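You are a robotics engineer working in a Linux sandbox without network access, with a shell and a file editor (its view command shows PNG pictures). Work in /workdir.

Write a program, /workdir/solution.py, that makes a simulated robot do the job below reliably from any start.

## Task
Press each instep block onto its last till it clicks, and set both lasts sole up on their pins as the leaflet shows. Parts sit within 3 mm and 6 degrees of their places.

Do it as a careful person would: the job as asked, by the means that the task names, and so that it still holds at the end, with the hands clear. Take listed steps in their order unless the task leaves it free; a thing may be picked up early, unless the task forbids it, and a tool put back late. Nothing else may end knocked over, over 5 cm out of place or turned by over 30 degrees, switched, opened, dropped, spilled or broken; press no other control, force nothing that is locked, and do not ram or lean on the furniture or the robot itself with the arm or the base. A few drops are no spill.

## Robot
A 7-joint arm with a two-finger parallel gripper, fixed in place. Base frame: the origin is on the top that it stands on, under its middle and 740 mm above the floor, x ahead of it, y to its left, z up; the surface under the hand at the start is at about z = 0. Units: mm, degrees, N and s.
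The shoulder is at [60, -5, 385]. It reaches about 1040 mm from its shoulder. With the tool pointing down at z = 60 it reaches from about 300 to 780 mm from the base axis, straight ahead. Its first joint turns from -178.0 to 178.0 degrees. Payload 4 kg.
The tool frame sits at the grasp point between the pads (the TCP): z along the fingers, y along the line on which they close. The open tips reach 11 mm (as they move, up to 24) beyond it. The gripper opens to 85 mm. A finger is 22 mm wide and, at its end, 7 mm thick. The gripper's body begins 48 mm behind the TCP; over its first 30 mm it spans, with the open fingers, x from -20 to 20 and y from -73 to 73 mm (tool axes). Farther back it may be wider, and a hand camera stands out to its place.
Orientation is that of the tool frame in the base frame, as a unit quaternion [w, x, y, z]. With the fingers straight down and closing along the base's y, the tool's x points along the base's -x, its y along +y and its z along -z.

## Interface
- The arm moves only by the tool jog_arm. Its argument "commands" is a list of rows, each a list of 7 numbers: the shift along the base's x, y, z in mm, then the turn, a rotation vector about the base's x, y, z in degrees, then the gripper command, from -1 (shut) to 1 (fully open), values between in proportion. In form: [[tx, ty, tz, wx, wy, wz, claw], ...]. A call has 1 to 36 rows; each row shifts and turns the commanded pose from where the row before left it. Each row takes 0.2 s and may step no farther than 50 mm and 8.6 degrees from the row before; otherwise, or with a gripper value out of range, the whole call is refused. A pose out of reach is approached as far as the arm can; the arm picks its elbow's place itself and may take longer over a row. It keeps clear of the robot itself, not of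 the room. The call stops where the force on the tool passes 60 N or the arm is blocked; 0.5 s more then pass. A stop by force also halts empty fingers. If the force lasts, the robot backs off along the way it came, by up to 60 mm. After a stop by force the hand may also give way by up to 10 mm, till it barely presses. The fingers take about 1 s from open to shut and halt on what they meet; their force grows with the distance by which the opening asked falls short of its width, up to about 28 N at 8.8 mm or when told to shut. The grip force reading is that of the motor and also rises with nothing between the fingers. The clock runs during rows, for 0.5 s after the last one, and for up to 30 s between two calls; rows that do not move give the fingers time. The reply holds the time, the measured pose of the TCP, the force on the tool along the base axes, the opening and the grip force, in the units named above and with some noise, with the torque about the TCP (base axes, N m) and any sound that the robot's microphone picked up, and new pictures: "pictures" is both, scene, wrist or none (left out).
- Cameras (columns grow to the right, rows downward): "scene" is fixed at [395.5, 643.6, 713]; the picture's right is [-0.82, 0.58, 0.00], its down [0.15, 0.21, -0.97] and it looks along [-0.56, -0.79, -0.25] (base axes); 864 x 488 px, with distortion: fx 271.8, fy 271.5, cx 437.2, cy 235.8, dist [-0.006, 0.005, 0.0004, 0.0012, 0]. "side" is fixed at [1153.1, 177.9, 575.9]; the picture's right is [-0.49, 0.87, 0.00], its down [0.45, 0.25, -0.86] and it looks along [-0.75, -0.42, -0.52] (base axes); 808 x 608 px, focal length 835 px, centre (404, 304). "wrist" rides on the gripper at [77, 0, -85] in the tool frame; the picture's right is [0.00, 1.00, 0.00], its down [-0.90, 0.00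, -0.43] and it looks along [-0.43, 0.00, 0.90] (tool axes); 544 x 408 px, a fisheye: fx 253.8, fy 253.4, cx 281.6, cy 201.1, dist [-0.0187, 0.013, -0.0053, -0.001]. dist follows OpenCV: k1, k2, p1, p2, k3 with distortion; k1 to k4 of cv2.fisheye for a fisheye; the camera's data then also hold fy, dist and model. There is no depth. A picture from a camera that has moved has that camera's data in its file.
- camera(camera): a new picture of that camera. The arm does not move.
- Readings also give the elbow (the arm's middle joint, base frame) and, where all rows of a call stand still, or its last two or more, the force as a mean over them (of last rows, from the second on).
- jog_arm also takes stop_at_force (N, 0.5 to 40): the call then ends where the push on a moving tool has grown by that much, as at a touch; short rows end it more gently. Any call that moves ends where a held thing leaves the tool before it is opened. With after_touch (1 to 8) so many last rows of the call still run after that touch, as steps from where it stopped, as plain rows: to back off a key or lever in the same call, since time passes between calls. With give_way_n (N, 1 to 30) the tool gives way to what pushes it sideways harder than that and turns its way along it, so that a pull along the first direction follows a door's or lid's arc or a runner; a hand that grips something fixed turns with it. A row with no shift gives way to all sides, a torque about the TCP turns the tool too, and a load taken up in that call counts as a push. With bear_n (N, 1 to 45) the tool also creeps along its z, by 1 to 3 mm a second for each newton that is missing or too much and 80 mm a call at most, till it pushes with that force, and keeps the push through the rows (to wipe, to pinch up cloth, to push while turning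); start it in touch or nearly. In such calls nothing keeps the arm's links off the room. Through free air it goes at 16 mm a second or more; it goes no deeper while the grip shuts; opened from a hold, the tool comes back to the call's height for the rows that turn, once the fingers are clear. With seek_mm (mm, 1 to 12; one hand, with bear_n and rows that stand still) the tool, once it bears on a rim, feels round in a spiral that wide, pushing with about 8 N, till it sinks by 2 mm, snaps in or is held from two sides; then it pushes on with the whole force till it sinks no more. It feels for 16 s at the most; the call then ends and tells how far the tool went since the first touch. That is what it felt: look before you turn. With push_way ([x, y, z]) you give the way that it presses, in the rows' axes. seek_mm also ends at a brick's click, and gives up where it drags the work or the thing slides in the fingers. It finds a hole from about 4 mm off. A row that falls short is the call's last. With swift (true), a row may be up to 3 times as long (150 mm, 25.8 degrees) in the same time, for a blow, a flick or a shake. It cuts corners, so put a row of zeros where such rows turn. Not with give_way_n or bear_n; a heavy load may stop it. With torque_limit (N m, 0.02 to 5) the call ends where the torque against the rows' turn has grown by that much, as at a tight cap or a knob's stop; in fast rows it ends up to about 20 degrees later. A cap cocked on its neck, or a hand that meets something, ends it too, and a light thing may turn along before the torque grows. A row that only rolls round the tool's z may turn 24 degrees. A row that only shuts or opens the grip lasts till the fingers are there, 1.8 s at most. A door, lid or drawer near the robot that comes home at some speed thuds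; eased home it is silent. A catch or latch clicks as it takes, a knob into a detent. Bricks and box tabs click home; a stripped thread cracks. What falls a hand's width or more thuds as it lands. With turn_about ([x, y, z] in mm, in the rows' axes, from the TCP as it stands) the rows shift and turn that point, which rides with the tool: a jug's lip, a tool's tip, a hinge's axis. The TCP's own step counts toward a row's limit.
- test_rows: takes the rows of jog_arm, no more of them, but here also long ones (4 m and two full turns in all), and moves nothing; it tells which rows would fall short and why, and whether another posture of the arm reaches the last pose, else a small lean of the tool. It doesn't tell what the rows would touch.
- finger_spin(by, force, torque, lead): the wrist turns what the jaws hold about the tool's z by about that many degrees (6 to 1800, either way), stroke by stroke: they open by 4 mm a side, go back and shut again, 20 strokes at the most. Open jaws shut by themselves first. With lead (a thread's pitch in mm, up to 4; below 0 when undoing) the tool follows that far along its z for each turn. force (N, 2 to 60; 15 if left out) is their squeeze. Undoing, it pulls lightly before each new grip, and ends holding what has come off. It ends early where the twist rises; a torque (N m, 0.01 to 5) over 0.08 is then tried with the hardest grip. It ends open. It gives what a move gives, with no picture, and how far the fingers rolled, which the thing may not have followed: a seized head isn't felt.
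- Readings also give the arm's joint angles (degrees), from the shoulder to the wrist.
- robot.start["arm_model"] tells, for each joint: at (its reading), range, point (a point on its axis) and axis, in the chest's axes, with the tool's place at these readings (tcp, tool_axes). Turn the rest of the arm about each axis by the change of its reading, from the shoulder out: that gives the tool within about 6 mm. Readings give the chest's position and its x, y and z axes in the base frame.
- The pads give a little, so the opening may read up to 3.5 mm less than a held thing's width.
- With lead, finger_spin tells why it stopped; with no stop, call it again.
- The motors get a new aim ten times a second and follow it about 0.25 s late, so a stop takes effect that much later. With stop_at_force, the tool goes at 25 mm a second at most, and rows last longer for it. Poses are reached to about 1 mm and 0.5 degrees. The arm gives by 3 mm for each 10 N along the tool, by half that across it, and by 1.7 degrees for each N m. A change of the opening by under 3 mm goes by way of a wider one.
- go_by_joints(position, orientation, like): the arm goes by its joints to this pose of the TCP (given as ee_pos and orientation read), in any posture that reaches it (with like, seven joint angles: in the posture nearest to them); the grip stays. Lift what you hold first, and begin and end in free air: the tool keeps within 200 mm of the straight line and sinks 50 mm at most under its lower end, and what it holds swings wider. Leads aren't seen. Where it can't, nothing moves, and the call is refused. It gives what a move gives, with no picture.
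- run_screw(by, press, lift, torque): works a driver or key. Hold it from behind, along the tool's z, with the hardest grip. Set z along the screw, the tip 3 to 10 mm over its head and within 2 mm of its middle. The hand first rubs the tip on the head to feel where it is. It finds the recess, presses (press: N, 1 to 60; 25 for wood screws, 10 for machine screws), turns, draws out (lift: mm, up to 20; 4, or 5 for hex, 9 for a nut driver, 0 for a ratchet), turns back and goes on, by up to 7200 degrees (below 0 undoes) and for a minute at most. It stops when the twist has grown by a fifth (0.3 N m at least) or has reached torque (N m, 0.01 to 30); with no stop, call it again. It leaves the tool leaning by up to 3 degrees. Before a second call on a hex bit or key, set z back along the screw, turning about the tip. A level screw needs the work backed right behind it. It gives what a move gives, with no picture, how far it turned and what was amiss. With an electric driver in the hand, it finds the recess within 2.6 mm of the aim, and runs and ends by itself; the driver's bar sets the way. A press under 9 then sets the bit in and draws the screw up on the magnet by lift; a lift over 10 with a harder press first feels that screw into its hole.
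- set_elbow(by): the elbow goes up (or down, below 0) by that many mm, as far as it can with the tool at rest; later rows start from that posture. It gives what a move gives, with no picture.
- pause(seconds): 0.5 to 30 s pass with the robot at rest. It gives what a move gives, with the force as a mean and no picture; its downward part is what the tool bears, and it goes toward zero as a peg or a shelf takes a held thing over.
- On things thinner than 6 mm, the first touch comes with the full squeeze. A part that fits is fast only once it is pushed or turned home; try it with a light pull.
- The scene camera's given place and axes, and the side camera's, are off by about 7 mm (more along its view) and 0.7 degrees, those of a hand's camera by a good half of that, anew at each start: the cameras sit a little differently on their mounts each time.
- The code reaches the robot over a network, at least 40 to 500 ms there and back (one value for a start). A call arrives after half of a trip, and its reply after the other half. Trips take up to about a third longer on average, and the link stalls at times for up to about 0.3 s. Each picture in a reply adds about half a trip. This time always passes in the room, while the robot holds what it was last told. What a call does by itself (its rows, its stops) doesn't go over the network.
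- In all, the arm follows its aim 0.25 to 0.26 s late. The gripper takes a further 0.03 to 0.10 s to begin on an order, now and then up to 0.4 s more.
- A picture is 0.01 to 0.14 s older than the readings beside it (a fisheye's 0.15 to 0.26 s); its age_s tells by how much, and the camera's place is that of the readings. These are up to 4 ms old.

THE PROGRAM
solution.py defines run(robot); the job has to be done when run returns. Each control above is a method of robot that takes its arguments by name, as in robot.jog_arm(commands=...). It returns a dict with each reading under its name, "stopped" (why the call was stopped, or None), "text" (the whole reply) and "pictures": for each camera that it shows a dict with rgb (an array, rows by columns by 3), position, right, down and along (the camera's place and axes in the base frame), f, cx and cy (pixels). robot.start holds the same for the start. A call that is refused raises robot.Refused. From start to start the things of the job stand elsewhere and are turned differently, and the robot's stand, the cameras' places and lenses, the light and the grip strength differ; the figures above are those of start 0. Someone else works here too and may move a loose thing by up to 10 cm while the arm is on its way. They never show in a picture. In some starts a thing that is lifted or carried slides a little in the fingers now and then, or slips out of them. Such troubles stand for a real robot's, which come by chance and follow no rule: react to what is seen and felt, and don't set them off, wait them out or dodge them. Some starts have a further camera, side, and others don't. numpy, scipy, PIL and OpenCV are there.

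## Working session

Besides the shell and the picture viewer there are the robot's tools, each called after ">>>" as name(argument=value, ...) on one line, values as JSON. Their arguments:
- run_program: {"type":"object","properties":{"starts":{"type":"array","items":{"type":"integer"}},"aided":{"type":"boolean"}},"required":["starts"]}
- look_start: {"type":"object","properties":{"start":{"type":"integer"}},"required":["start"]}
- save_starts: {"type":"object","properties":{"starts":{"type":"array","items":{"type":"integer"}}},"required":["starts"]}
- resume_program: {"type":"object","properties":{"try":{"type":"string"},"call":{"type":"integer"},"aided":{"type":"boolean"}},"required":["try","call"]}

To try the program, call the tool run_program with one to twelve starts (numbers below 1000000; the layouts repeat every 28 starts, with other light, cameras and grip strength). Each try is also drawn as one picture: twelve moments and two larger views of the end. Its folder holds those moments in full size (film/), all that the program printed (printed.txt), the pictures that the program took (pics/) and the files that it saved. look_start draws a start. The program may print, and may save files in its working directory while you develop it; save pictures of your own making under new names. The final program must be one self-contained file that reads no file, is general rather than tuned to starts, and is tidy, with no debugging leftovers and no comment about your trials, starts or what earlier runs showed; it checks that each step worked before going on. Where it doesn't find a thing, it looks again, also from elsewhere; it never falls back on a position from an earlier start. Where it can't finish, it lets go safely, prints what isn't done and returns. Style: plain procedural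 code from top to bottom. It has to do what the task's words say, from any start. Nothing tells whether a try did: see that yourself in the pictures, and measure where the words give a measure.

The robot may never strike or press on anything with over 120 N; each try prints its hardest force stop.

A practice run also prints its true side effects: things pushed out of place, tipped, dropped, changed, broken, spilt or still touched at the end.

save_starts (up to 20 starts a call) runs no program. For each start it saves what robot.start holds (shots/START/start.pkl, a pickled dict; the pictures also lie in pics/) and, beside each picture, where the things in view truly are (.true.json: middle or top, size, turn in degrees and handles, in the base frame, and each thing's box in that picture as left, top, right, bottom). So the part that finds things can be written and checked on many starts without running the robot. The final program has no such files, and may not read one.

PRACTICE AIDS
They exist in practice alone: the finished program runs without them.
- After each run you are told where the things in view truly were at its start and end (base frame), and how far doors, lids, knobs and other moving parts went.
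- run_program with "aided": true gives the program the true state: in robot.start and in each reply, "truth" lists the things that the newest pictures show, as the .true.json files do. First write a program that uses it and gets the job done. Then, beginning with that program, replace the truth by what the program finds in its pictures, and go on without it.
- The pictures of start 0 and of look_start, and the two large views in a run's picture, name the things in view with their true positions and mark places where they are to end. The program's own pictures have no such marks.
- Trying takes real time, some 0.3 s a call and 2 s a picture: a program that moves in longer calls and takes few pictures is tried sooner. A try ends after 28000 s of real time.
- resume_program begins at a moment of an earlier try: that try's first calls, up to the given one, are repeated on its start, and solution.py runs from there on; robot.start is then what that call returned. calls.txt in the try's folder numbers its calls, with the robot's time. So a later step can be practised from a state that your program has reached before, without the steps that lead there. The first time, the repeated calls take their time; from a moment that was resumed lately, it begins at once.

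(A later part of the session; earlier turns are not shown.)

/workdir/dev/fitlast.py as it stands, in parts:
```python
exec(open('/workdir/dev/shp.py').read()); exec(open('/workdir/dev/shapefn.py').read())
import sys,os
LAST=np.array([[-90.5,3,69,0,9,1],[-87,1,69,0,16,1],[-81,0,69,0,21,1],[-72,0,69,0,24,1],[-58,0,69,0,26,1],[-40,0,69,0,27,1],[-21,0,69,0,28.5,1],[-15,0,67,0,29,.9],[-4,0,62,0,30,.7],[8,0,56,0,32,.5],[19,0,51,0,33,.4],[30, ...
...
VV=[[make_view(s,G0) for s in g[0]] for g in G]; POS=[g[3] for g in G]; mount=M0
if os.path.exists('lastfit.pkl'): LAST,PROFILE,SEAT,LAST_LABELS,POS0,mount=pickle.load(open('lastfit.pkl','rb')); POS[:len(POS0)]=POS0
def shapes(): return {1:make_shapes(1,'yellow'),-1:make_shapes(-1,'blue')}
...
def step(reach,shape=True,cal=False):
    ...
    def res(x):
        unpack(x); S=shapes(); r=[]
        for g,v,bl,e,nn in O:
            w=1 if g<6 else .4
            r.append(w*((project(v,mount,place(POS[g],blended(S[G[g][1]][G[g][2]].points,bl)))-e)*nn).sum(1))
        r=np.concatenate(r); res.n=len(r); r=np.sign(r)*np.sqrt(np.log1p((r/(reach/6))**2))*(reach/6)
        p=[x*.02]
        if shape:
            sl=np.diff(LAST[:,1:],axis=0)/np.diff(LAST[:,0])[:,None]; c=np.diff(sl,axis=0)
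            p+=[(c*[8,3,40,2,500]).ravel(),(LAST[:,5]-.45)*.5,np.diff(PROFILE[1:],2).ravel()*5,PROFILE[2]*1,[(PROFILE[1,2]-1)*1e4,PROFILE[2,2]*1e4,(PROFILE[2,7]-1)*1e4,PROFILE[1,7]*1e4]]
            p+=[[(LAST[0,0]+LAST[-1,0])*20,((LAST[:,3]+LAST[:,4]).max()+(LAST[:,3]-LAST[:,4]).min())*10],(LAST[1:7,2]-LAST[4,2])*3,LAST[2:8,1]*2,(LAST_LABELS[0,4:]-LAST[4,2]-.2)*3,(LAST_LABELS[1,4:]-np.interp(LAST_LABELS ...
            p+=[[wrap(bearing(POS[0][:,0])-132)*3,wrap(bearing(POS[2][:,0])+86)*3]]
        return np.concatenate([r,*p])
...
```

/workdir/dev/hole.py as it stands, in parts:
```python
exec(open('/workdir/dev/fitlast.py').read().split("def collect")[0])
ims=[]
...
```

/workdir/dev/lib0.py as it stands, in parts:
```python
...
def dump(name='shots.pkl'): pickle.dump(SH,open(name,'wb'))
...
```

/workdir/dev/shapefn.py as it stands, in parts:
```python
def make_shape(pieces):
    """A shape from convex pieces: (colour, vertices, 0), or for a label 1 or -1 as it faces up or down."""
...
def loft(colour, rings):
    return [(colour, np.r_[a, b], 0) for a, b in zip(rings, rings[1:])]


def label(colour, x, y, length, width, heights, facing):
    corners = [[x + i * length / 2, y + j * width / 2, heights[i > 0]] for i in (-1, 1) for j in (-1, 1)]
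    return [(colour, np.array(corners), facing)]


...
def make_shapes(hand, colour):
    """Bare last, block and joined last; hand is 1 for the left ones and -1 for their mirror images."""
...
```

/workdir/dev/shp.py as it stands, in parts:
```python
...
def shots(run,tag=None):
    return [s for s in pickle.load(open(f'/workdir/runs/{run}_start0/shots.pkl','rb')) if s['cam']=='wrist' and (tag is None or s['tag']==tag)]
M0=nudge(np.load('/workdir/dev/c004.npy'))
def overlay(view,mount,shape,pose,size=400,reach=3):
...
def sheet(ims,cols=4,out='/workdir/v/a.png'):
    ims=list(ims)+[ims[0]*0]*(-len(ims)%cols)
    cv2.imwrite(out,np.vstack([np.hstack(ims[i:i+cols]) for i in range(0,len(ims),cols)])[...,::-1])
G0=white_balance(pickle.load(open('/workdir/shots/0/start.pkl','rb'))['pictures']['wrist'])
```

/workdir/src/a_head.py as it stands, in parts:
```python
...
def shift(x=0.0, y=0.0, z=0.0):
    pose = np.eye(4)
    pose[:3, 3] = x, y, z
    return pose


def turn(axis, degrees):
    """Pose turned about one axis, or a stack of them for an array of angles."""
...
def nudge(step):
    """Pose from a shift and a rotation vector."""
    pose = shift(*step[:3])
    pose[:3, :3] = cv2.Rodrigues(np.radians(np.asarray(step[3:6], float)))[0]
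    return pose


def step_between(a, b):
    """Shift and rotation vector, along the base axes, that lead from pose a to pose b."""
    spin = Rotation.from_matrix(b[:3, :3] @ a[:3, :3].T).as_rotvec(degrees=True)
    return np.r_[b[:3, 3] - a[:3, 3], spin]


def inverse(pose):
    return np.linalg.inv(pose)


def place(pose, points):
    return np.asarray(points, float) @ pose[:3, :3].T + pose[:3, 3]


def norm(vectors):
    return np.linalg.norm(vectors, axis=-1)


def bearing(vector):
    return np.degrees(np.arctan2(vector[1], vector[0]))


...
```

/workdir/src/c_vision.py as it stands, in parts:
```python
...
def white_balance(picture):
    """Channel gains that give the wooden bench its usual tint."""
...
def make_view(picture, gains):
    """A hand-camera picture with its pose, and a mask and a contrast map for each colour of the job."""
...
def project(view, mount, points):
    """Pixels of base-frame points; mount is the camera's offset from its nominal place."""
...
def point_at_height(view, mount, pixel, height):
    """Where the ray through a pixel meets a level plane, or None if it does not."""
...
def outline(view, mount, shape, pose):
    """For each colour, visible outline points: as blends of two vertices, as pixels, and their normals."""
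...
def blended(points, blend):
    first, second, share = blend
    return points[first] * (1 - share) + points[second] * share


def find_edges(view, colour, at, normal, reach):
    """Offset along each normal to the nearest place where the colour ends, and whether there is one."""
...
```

View /workdir/v/a.png

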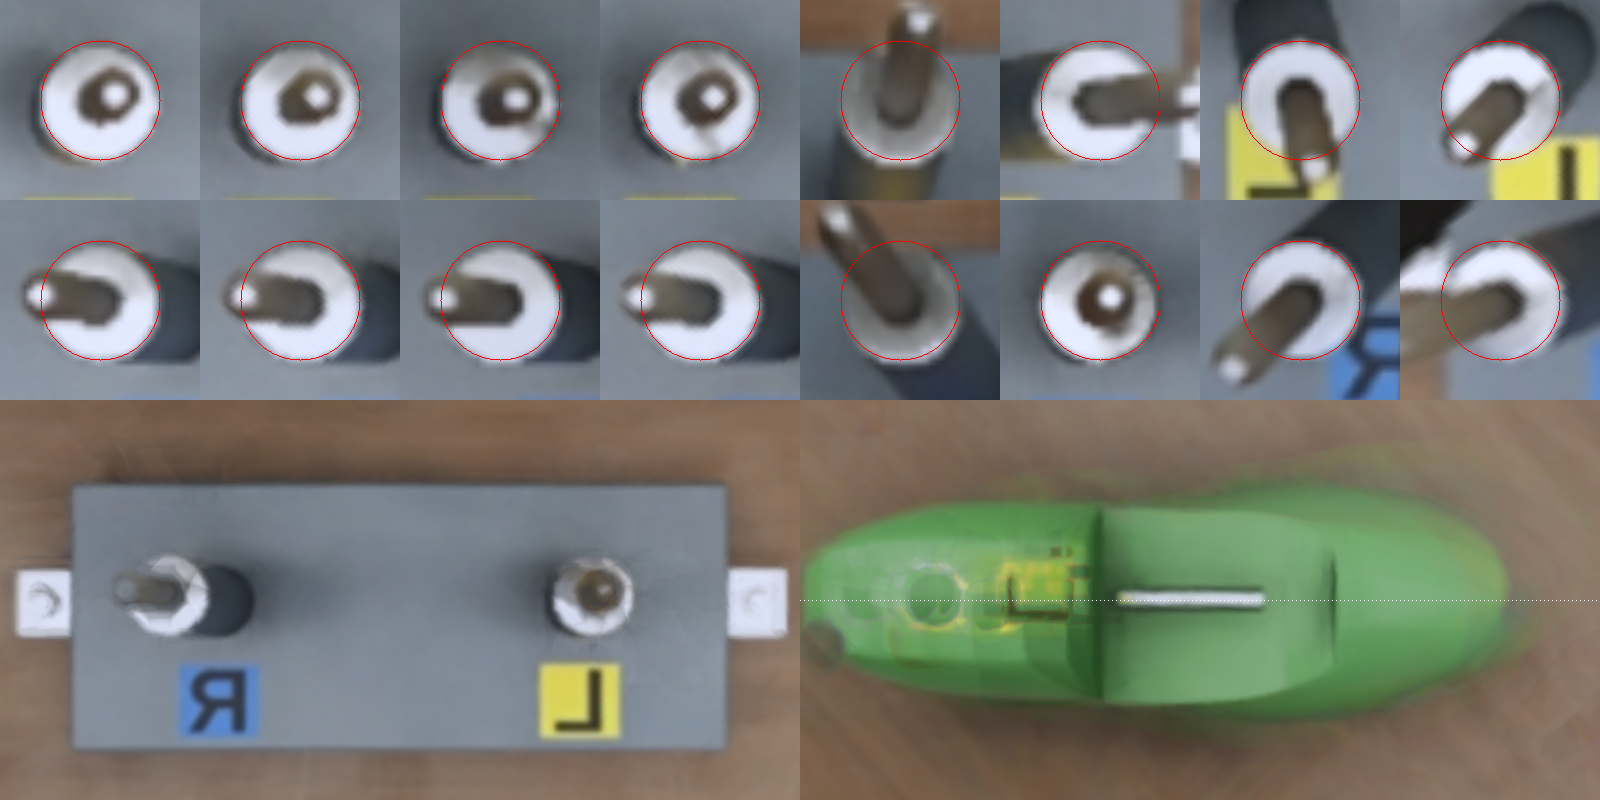

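```bash
cd /workdir/dev; python3 - <<'E'
exec(open('/workdir/dev/shp.py').read())
L,P,S,B,POS,m=pickle.load(open('lastfit.pkl','rb'))
L[:,0]+=2.4; B[:,0]+=2.4; POS=[p@shift(-2.4,0,0) for p in POS]
L[0]=[-89.5,4,60,-.6,9,.45]; L[-1]=[90,9,15,-3.4,5,.25]; L[1:,0][:-1]=np.round(L[1:-1,0]); L[6,0]=-22.6; L[11,0]=34.9; L[1,0]=-86; L[2,0]=-80
pickle.dump((L,P,S,B,POS,m),open('lastfit.pkl','wb'))
s=open('fitlast.py').read().replace("(LAST[0,0]+LAST[-1,0])*20","(LAST_LABELS[0,0]+33.6)*50,(LAST[-1,4]-5)*5,(LAST[0,4]-9)*2")
open('fitlast.py','w').write(s)
E
python3 fitlast.py s3 s3 s3 | tail -36
cat > fitstand.py <<'E'
exec(open('/workdir/dev/shp.py').read()); exec(open('/workdir/dev/shapefn.py').read())
def stand(p):
    w,l,h,lx,ly,ll,lw=p
    box=loft('slate',[np.array([[x,y,z] for x in (-w/2,w/2) for z in (0,h)]) for y in np.linspace(-l/2,l/2,6)])
    return make_shape(box+label('yellow',lx,ly,ll,lw,(h+.2,h+.2),1)+label('blue',lx,-ly,ll,lw,(h+.2,h+.2),1))
V=[make_view(s,G0) for s in shots('004','stand')+shots('014','stand')+shots('013','pin')[1:]]
T=shift(355,-254.5,0)@turn(Z,-90); p=np.array([88,218,12,-33,60,24,26.])
for reach in (5,3,3):
    S=stand(p); O=[]
    for v in V:
        for col,bl,at,n in outline(v,M0,S,T):
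            off,ok=find_edges(v,col,at,n,reach); O.append((v,tuple(b[ok] for b in bl),(at+n*off[:,None])[ok],n[ok]))
    def res(x):
        S=stand(p+x[3:]); TT=T@nudge([x[0],x[1],0,0,0,x[2]])
        return np.concatenate([((project(v,M0,place(TT,blended(S.points,bl)))-e)*n).sum(1) for v,bl,e,n in O])
    r=least_squares(res,np.zeros(10),loss='cauchy',f_scale=.4); x=r.x; p=p+x[3:]; T=T@nudge([x[0],x[1],0,0,0,x[2]])
    print(len(r.fun),np.median(abs(r.fun)),p,T[:3,3],bearing(T[:,0]))
sheet([overlay(V[i],M0,stand(p),T) for i in (0,1,4,7,12,13,14,16)])
# pin tip by triangulation of the bright dot
A=[];b=[]
for v in V[:12]:
    u=project(v,M0,np.array([415,-254.5,82])); x,y=np.round(u).astype(int); w=v.value[y-3:y+4,x-3:x+4]; w=np.maximum(w-.75*w.max(),0); g=np.arange(-3,4)
    u=np.array([x+(w.sum(0)@g)/w.sum(),y+(w.sum(1)@g)/w.sum()]); p0=point_at_height(v,M0,u,0); d=point_at_height(v,M0,u,100)-p0; d/=norm(d); M=np.eye(3)-np.outer(d,d); A.append(M); b.append(M@p0)
tip=np.linalg.lstsq(np.vstack(A),np.concatenate(b),rcond=None)[0]; print(tip,place(inverse(T),tip))
E
python3 fitstand.py
```

```text
3 7111 med 0.20112566011096225 cost 660.5342939518214 94.81605211043936
3 7023 med 0.19977552866025483 cost 649.6678054588867 94.7723659965426
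3 7038 med 0.1987305896043396 cost 654.3814700280083 94.80629573505176
[[-89.7    3.17  62.21  -0.66   8.91   0.42]
 [-86.     1.89  66.88  -0.57  15.99   0.44]
 [-80.     0.26  68.94  -0.43  21.66   0.47]
 [-70.    -0.14  68.62  -0.25  25.61   0.5 ]
 [-56.    -0.02  68.53  -0.11  27.38   0.51]
 [-38.     0.06  68.76   0.29  27.83   0.5 ]
 [-23.02   0.06  68.8    0.94  28.08   0.42]
 [-15.     0.03  66.69   1.31  28.45   0.36]
 [ -4.    -0.13  60.68   1.54  29.47   0.29]
 [  9.    -0.03  54.81   1.22  31.62   0.24]
 [ 22.     0.38  48.42   0.57  33.61   0.22]
 [ 34.46   0.12  42.06  -0.15  34.02   0.21]
 [ 49.     0.55  34.76  -1.01  32.86   0.21]
 [ 60.     1.67  31.48  -1.59  30.33   0.21]
 [ 70.     3.02  28.11  -2.04  26.62   0.21]
 [ 79.     5.14  24.54  -2.53  21.32   0.22]
 [ 87.     7.3   19.88  -3.21  12.91   0.23]
 [ 90.16   8.06  15.94  -3.5    5.03   0.23]]
[[ 0.    0.07  0.2   0.36  0.53  0.7   0.86  1.  ]
 [ 0.92  1.    1.    0.96  0.85  0.66  0.39 -0.  ]
 [-0.07 -0.07 -0.    0.    0.11  0.3   0.61  1.  ]]
36.81517759983381
[[-33.61  -0.43  16.48  16.43  69.19  69.15]
 [ 25.01  -0.53  18.5   36.59  -0.02   0.23]]
[-2.45  1.35 -2.2  -0.18  0.22  0.  ]
[ 605.66 -240.85   34.5 ] 132.39039189477813 [0. 0. 1.]
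[ 675.4  -230.38   34.5 ] 131.39590062002546 [0. 0. 1.]
[ 747.71 -203.87   -2.5 ] -86.229989576655 [0. 0. 1.]
[ 442.64 -306.57   91.07] -61.74389596881288 [-0.05  0.08 -1.  ]
[ 415.05 -312.62   87.05] -89.1961047120343 [-0.    0.06 -1.  ]
[ 363.5  -370.46   27.7 ] -39.58958912074249 [ 0.63  0.74 -0.22]
[ 414.55 -310.68  178.93] -89.11852168304887 [-0.01 -0.01 -1.  ]
[ 414.53 -309.42  177.74] -90.0545097768151 [-0.01  0.05 -1.  ]
2332 0.22623784366180366 [ 88.27 219.07  12.08 -28.23  60.15  24.83  26.43] [ 354.71 -249.74    0.  ] -90.00016318926605
2876 0.2344993723127965 [ 88.73 219.03  12.05 -27.97  60.15  24.81  26.43] [ 354.72 -249.48    0.  ] -90.00351190331443
2895 0.23252423696109145 [ 88.74 219.02  12.05 -27.96  60.15  24.81  26.44] [ 354.72 -249.48    0.  ] -90.00431981671015
[ 415.15 -254.19   81.84] [ 4.71 60.42 81.84]
```

View /workdir/v/a.png

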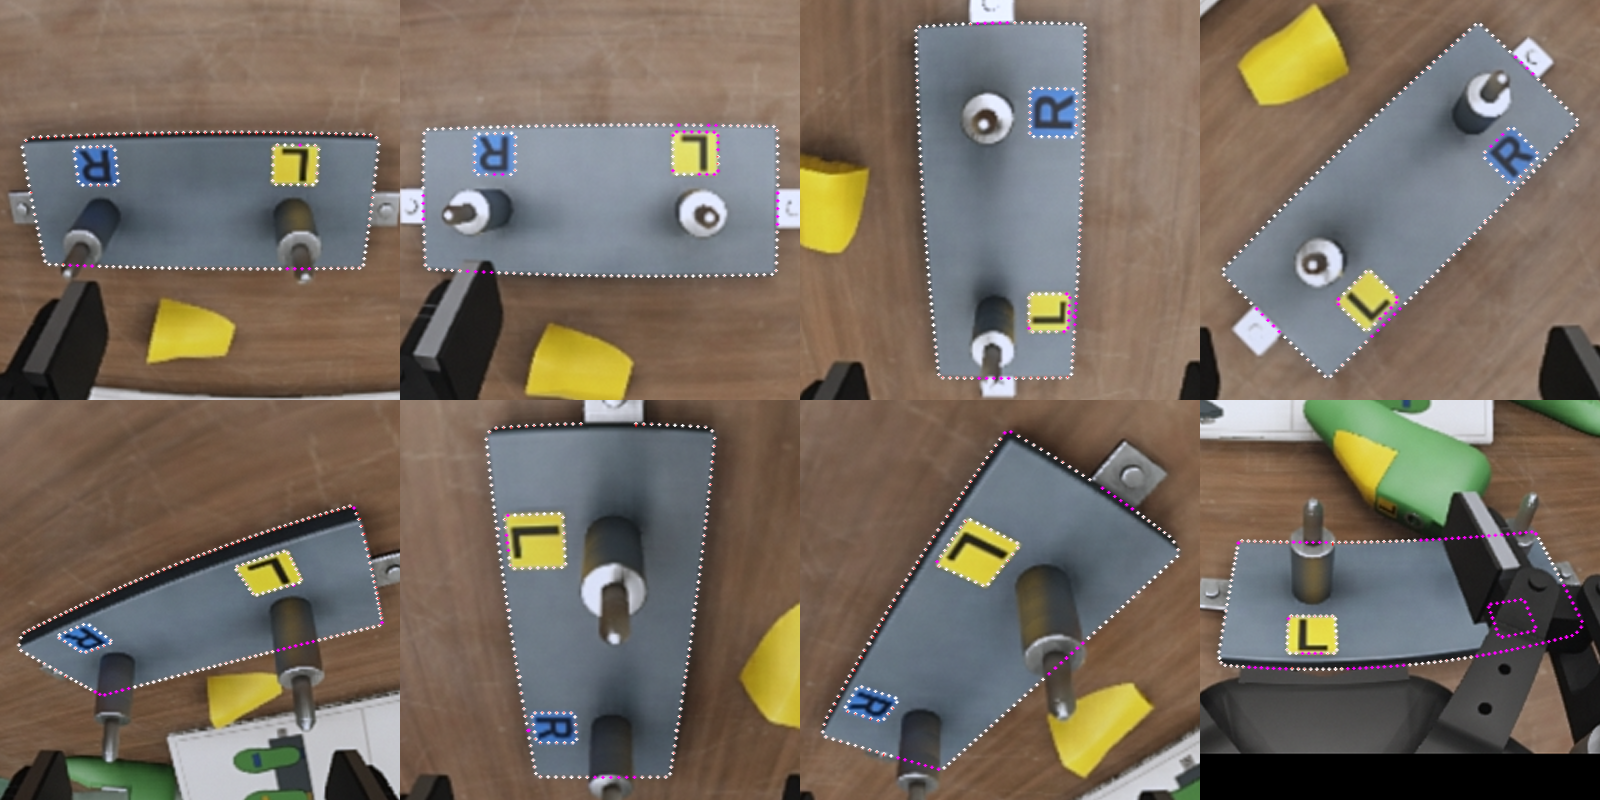

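```bash
cd /workdir
grep -E "cage|open75|turned|down " runs/012_start0/printed.txt | cut -c1-220; cd dev; python3 - <<'E'
exec(open('/workdir/dev/shp.py').read())
s=pickle.load(open('../shots/0/start.pkl','rb')); print(s['arm_model']); print(s.keys())
S=pickle.load(open('../runs/012_start0/shots.pkl','rb'))
for x in S: print(x['tag'],x['q'],x['ee'][0])
E
```

```text
turned t 52.5 p [539.5, -117.4, 140.7] F [0.9, 0.4, -3.2] T [0.01, 0.01, -0.01] gap 56.8 28.1 q [-46  74 -14  63 -33  89 -39]
down t 58.6 p [540.5, -116.5, 70.2] F [-0.5, -0.5, -1.2] T [0.02, -0.02, 0.0] gap 56.8 27.1 q [-45  82 -13  58 -32  87 -36]
open75 t 66.6 p [540.1, -116.2, 70.1] F [-0.3, -1.0, -0.4] T [-0.02, 0.0, -0.02] gap 75.3 0.3 q [-45  82 -13  58 -32  86 -36]
cage -27 [-0.7  0.4  0.7] t 68.8 p [539.8, -111.1, 115.9] F [-0.5, 0.7, -0.4] T [0.01, 0.01, 0.02] gap 75.3 0.0 q [-45  77 -13  62 -33  87 -37]
cage -50 [ 0.6 -0.9 -0.1] t 70.9 p [541.1, -108.4, 135.1] F [-0.1, -0.2, 0.2] T [0.02, 0.01, -0.02] gap 75.3 0.0 q [-37  59  -8  79 -29  68 -41]
cage -90 [ 0.4  0.7 -0.8] t 73.5 p [540.9, -103.8, 141.4] F [0.5, -0.6, 0.7] T [-0.02, -0.02, 0.03] gap 75.3 0.1 q [ -4  44  12  97 -13  41 -67]
cage -130 [ 0.1 -1.2  0.8] t 76.0 p [540.6, -103.7, 136.0] F [0.7, 0.3, -0.7] T [0.01, 0.0, 0.03] gap 75.3 0.0 q [  38   60   44   99    4   38 -102]
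cage -153 [-0.5  0.9 -0.3] t 78.2 p [540.0, -101.6, 109.9] F [0.6, 0.4, -0.1] T [0.01, 0.01, 0.04] gap 75.3 0.1 q [  49   81   52   90    7   48 -118]
cage -153 [ 0.6  0.7 -0.7] t 80.1 p [541.1, -101.8, 64.5] F [0.8, 0.0, 0.3] T [0.01, 0.02, -0.05] gap 75.3 0.0 q [  48   86   50   87    6   47 -120]
{'at': [4.42, 29.01, 42.49, 79.45, -19.5, 78.96, -141.86], 'range': [[-175.0, 175.0], [-126.0, 126.0], [-175.0, 175.0], [2.0, 145.0], [-175.0, 175.0], [-117.0, 117.0], [-175.0, 175.0]], 'point': [[60.0, 0.0, -128.3], [60.4, -5.4, 0.0], [162.6, -3.9, 184.0], [267.8, 9.0, 365.9], [432.0, -112.4, 323.9], [513.9, -176.5, 303.7], [514.0, -176.4, 136.2]], 'axis': [[0.0, 0.0, 1.0], [-0.077, 0.997, 0.0], [-0.4835, -0.0374, -0.8745], [0.5322, 0.7807, -0.3276], [-0.7718, 0.6064, 0.1914], [0.6179, 0.7863, 0.0], [-0.0001, 0.0, 1.0]], 'slides': [False, False, False, False, False, False, False], 'tcp': [514.0, -176.4, -5.8], 'tool_axes': [[-1.0, 0.0004, -0.0001], [0.0004, 1.0, 0.0], [0.0001, 0.0, -1.0]]}
dict_keys(['stopped', 'text', 'time_s', 'ee_pos', 'orientation', 'ft_force', 'wrist_torque', 'finger_gap', 'grasp_force', 'joint angles', 'elbow', 'chest position', 'chest axes', 'pictures', 'arm_model'])
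joined [-26.1, 53.4, -4.4, 70.8, 4.2, 55.9, -26.9] [ 605.8 -240.7  150.3]
l [-7.3, 61.3, 17.4, 96.8, 5.3, 0.6, -40.5] [ 618.9 -257.5   28.2]
l [-7.7, 48.0, 16.9, 98.3, 6.5, 11.8, -37.4] [ 617.3 -258.3  136.4]
l [-45.6, 74.0, -13.8, 62.9, -32.8, 88.6, -38.6] [ 539.5 -117.4  140.7]
l [-44.8, 82.1, -12.8, 58.0, -32.4, 86.6, -35.9] [ 540.5 -116.5   70.2]
l [-44.8, 82.0, -12.8, 58.2, -32.4, 86.5, -35.8] [ 540.2 -116.2   70.1]
l [-44.8, 82.0, -12.8, 58.2, -32.4, 86.5, -35.8] [ 540.1 -116.2   70.1]
l [-45.0, 76.6, -13.4, 62.5, -33.2, 87.2, -37.3] [ 539.8 -111.1  115.9]
l [-36.9, 59.1, -7.7, 78.9, -29.1, 68.1, -41.4] [ 541.1 -108.4  135.1]
l [-4.3, 43.5, 12.5, 96.9, -12.8, 40.9, -66.9] [ 540.9 -103.8  141.4]
l [37.7, 59.5, 44.1, 98.8, 4.0, 38.0, -101.9] [ 540.6 -103.7  136. ]
l [49.4, 80.9, 51.8, 90.5, 7.4, 47.9, -118.2] [ 540.  -101.6  109.9]
l [48.2, 85.8, 49.9, 87.1, 5.6, 47.4, -119.9] [ 541.1 -101.8   64.5]
l [48.3, 85.8, 49.9, 87.2, 5.6, 47.4, -120.0] [ 541.2 -101.6   64.9]
l2 [48.3, 85.8, 49.9, 87.2, 5.6, 47.4, -120.0] [ 541.2 -101.6   64.9]
l [50.6, 72.5, 55.5, 93.4, 9.9, 50.3, -112.7] [ 541.7 -102.   184.4]
```

```bash
cd /workdir/dev; cat > pinv.py <<'E'
exec(open('/workdir/dev/shp.py').read())
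am=pickle.load(open('../shots/0/start.pkl','rb'))['arm_model']
def fkj(q):
    T=shift(0,0,384.7); J=[]
    for a,p,q0,qq in zip(am['axis'],am['point'],am['at'],q):
        a=np.array(a); J.append((T[:3,:3]@a,place(T,p))); T=T@shift(*p)@nudge([0,0,0,*(a*(qq-q0))])@shift(*-np.array(p))
    M=shift(*am['tcp']); M[:3,:3]=np.array(am['tool_axes']).T; T=T@M
    return T,np.array([np.r_[np.cross(a,T[:3,3]-p)*np.pi/180,a] for a,p in J]).T
S=pickle.load(open('../runs/012_start0/shots.pkl','rb'))
def P(s): T=shift(*s['ee'][0]); T[:3,:3]=s['ee'][1]; return T
for a,b in [(3,4),(6,7),(7,8),(8,9),(9,10),(10,11),(11,12),(14,15),(1,2)]:
    q=np.array(S[a]['q']); T0=fkj(q)[0]; d=step_between(P(S[a]),P(S[b]))
    for i in range(40): q=q+np.linalg.pinv(fkj(q)[1])@d/40
    print(a,b,q-S[b]['q'],'fk err',step_between(T0,P(S[a])))
T,_=fkj(np.zeros(7)); print(T)
E
python3 pinv.py
```

```text
3 4 [-0.07  0.   -0.26 -0.03  0.24  0.01 -0.04] fk err [-0.01  0.33 -0.05  0.06  0.02  0.03]
6 7 [-0.11  0.03 -0.12 -0.08  0.13 -0.05 -0.  ] fk err [0.03 0.44 0.15 0.07 0.02 0.06]
7 8 [-0.18 -0.1  -0.19  0.16  0.1  -0.12 -0.04] fk err [ 0.21 -0.51 -0.08  0.   -0.07  0.02]
8 9 [-0.48 -0.28 -0.57  0.08  0.12 -0.22  0.02] fk err [-0.07 -0.35  0.26 -0.   -0.02 -0.01]
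9 10 [ 0.21 -0.36  0.18  0.47  0.52 -0.66 -0.21] fk err [ 0.23  0.41 -0.07  0.08  0.04 -0.09]
10 11 [ 0.54  0.41  0.85  0.02 -1.05 -0.09  0.95] fk err [-0.36 -0.72 -0.37  0.03 -0.   -0.01]
11 12 [-0.07 -0.06 -0.11  0.02  0.13  0.06 -0.29] fk err [ 0.24  0.15  0.04 -0.06  0.08  0.13]
14 15 [-0.18 -0.16 -0.52  0.02  0.47  0.16 -0.46] fk err [ 0.53 -0.2   0.36  0.02 -0.11  0.14]
1 2 [-0.03 -0.07 -0.04  0.05  0.63 -0.02 -0.68] fk err [ 0.06  0.29 -0.09  0.11 -0.04 -0.01]
[[  -1.     -0.     -0.     59.9 ]
 [   0.     -1.      0.      1.41]
 [  -0.      0.      1.   1429.34]
 [   0.      0.      0.      1.  ]]
```

```bash
cd /workdir/dev; cat > stable.py <<'E'
exec(open('/workdir/dev/shp.py').read()); exec(open('/workdir/dev/shapefn.py').read())
from scipy.spatial import ConvexHull, Delaunay, cKDTree
LAST,PROFILE,SEAT,LAST_LABELS,_,_=pickle.load(open('lastfit.pkl','rb')); NOTCH=(6,11)
rng=np.random.default_rng(0)
N=rng.normal(size=(40000,3)); N/=norm(N)[:,None]; nb=cKDTree(N).query(N,14)[1]
for name,S in zip(('bare','block','joined'),make_shapes(1,'yellow')):
    lo,hi=S.points.min(0),S.points.max(0); P=rng.uniform(lo,hi,(60000,3)); ins=np.zeros(len(P),bool)
    for (c,i),f in zip(S.pieces,S.facing):
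        if not f: ins|=Delaunay(S.points[i],qhull_options='QJ').find_simplex(P)>=0
    com=P[ins].mean(0); print(name,'com',com,'vol',ins.mean()*np.prod(hi-lo)/1e3,lo,hi)
    H=S.points[ConvexHull(S.points).vertices]-com; h=(N@H.T).max(1)
    nx=nb[np.arange(len(N)),h[nb].argmin(1)]
    for _ in range(12): nx=nx[nx]
    u,c=np.unique(nx,return_counts=True)
    for k in np.argsort(-c)[:11]:
        if c[k]>250: print('   down',N[u[k]],'h %.1f share %.3f'%(h[u[k]],c[k]/len(N)))
E
python3 stable.py
cat > fitleaf.py <<'E'
exec(open('/workdir/dev/shp.py').read()); exec(open('/workdir/dev/shapefn.py').read())
import json,glob
def leaf(p):
    x0,x1,h,w=p; pcs=[]
    for ya,yb in zip(np.linspace(-w/2,w/2,5),np.linspace(-w/2,w/2,5)[1:]):
        pcs+=loft('white',[np.array([[x0+(x1-x0)*t,y,h*t] for y in (ya,yb)]) for t in np.linspace(0,1,5)])
    return make_shape(pcs)
D=[]
for k in range(28):
    s=pickle.load(open(f'../shots/{k}/start.pkl','rb'))['pictures']['wrist']; T=[t for f in glob.glob(f'../shots/{k}/pics/*.true.json') for t in json.load(open(f))['things'] if t['name']=='last leaflet']
    if T: D.append((make_view(s,white_balance(s)),shift(*T[0]['centre'][:2],0)@turn(Z,T[0]['yaw']+90)))
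p=np.array([-96,40,265,420.]); I=np.eye(4)
for reach in (20,12,6,4):
    S=leaf(p); O=[]
    for v,T in D:
        for col,bl,at,n in outline(v,I,S,T):
            off,ok=find_edges(v,col,at,n,reach); O.append((v,T,tuple(b[ok] for b in bl),(at+n*off[:,None])[ok],n[ok]))
    def res(x):
        S=leaf(p+x); return np.concatenate([((project(v,I,place(T,blended(S.points,bl)))-e)*n).sum(1) for v,T,bl,e,n in O])
    r=least_squares(res,np.zeros(4),loss='cauchy',f_scale=2); p=p+r.x; print(len(r.fun),np.median(abs(r.fun)),p)
sheet([overlay(D[i][0],I,leaf(p),D[i][1],reach=6) for i in (0,1,2,4,8,9,11,13)])
E
python3 fitleaf.py
```

```text
bare com [-14.72   0.09  24.17] vol 388.89578515952206 [-89.7  -34.17  -0.14] [90.16 34.17 69.19]
   down [ 0. -0. -1.] h 24.4 share 0.142
   down [-0.06 -0.99  0.14] h 28.8 share 0.061
   down [-0.07  0.98  0.19] h 29.1 share 0.061
   down [ 0.39 -0.    0.92] h 37.9 share 0.056
   down [0.09 0.91 0.41] h 31.0 share 0.055
   down [ 0.02 -0.94  0.34] h 29.3 share 0.053
   down [0.28 0.73 0.62] h 35.1 share 0.052
   down [ 0.24 -0.74  0.63] h 34.4 share 0.047
   down [-0.02  0.96  0.28] h 29.0 share 0.032
   down [-0.08 -0.99 -0.07] h 31.4 share 0.030
   down [-0.01 -0.96  0.28] h 28.9 share 0.022
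block com [-2.27  1.23 46.83] vol 39.442007870911894 [-23.02 -24.12  36.82] [34.46 26.17 68.8 ]
   down [ 0. -0. -1.] h 10.1 share 0.167
   down [-1.   -0.   -0.02] h 20.9 share 0.083
   down [0.06 0.94 0.34] h 19.8 share 0.066
   down [ 0.08 -0.93  0.35] h 19.9 share 0.058
   down [ 0.21 -0.8   0.56] h 17.7 share 0.057
   down [0.22 0.81 0.54] h 17.3 share 0.056
   down [ 0.03 -0.39 -0.92] h 18.9 share 0.054
   down [0.44 0.03 0.9 ] h 12.5 share 0.052
   down [-0.16  0.   -0.99] h 13.3 share 0.026
   down [0.45 0.1  0.89] h 13.0 share 0.025
   down [-0.46  0.01 -0.89] h 18.7 share 0.021
joined com [-13.3    0.15  26.21] vol 427.7328044321281 [-89.7  -34.17  -0.14] [90.16 34.17 69.19]
   down [ 0. -0. -1.] h 26.4 share 0.134
   down [-0.07  0.98  0.19] h 28.8 share 0.060
   down [-0.06 -0.99  0.14] h 28.6 share 0.059
   down [0.09 0.91 0.41] h 30.0 share 0.055
   down [ 0.02 -0.94  0.34] h 28.7 share 0.054
   down [ 0.24 -0.74  0.63] h 32.8 share 0.048
   down [ 0.4  -0.03  0.92] h 36.6 share 0.046
   down [0.28 0.73 0.62] h 33.4 share 0.039
   down [-0.08 -0.99 -0.07] h 31.7 share 0.030
   down [-0.02  0.96  0.28] h 28.4 share 0.027
   down [-0.08  0.99  0.11] h 29.1 share 0.027
1464 1.3186104525447067 [-93.51  45.65 246.48 424.68]
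1450 1.301384137083091 [-93.48  45.4  246.22 424.83]
1419 1.2673070282379895 [-93.47  45.1  245.66 424.86]
1301 1.177572632535087 [-93.32  44.4  246.   425.34]<string>:15: RuntimeWarning: divide by zero encountered in divide
<string>:15: RuntimeWarning: invalid value encountered in divide
<string>:13: RuntimeWarning: invalid value encountered in cast
```

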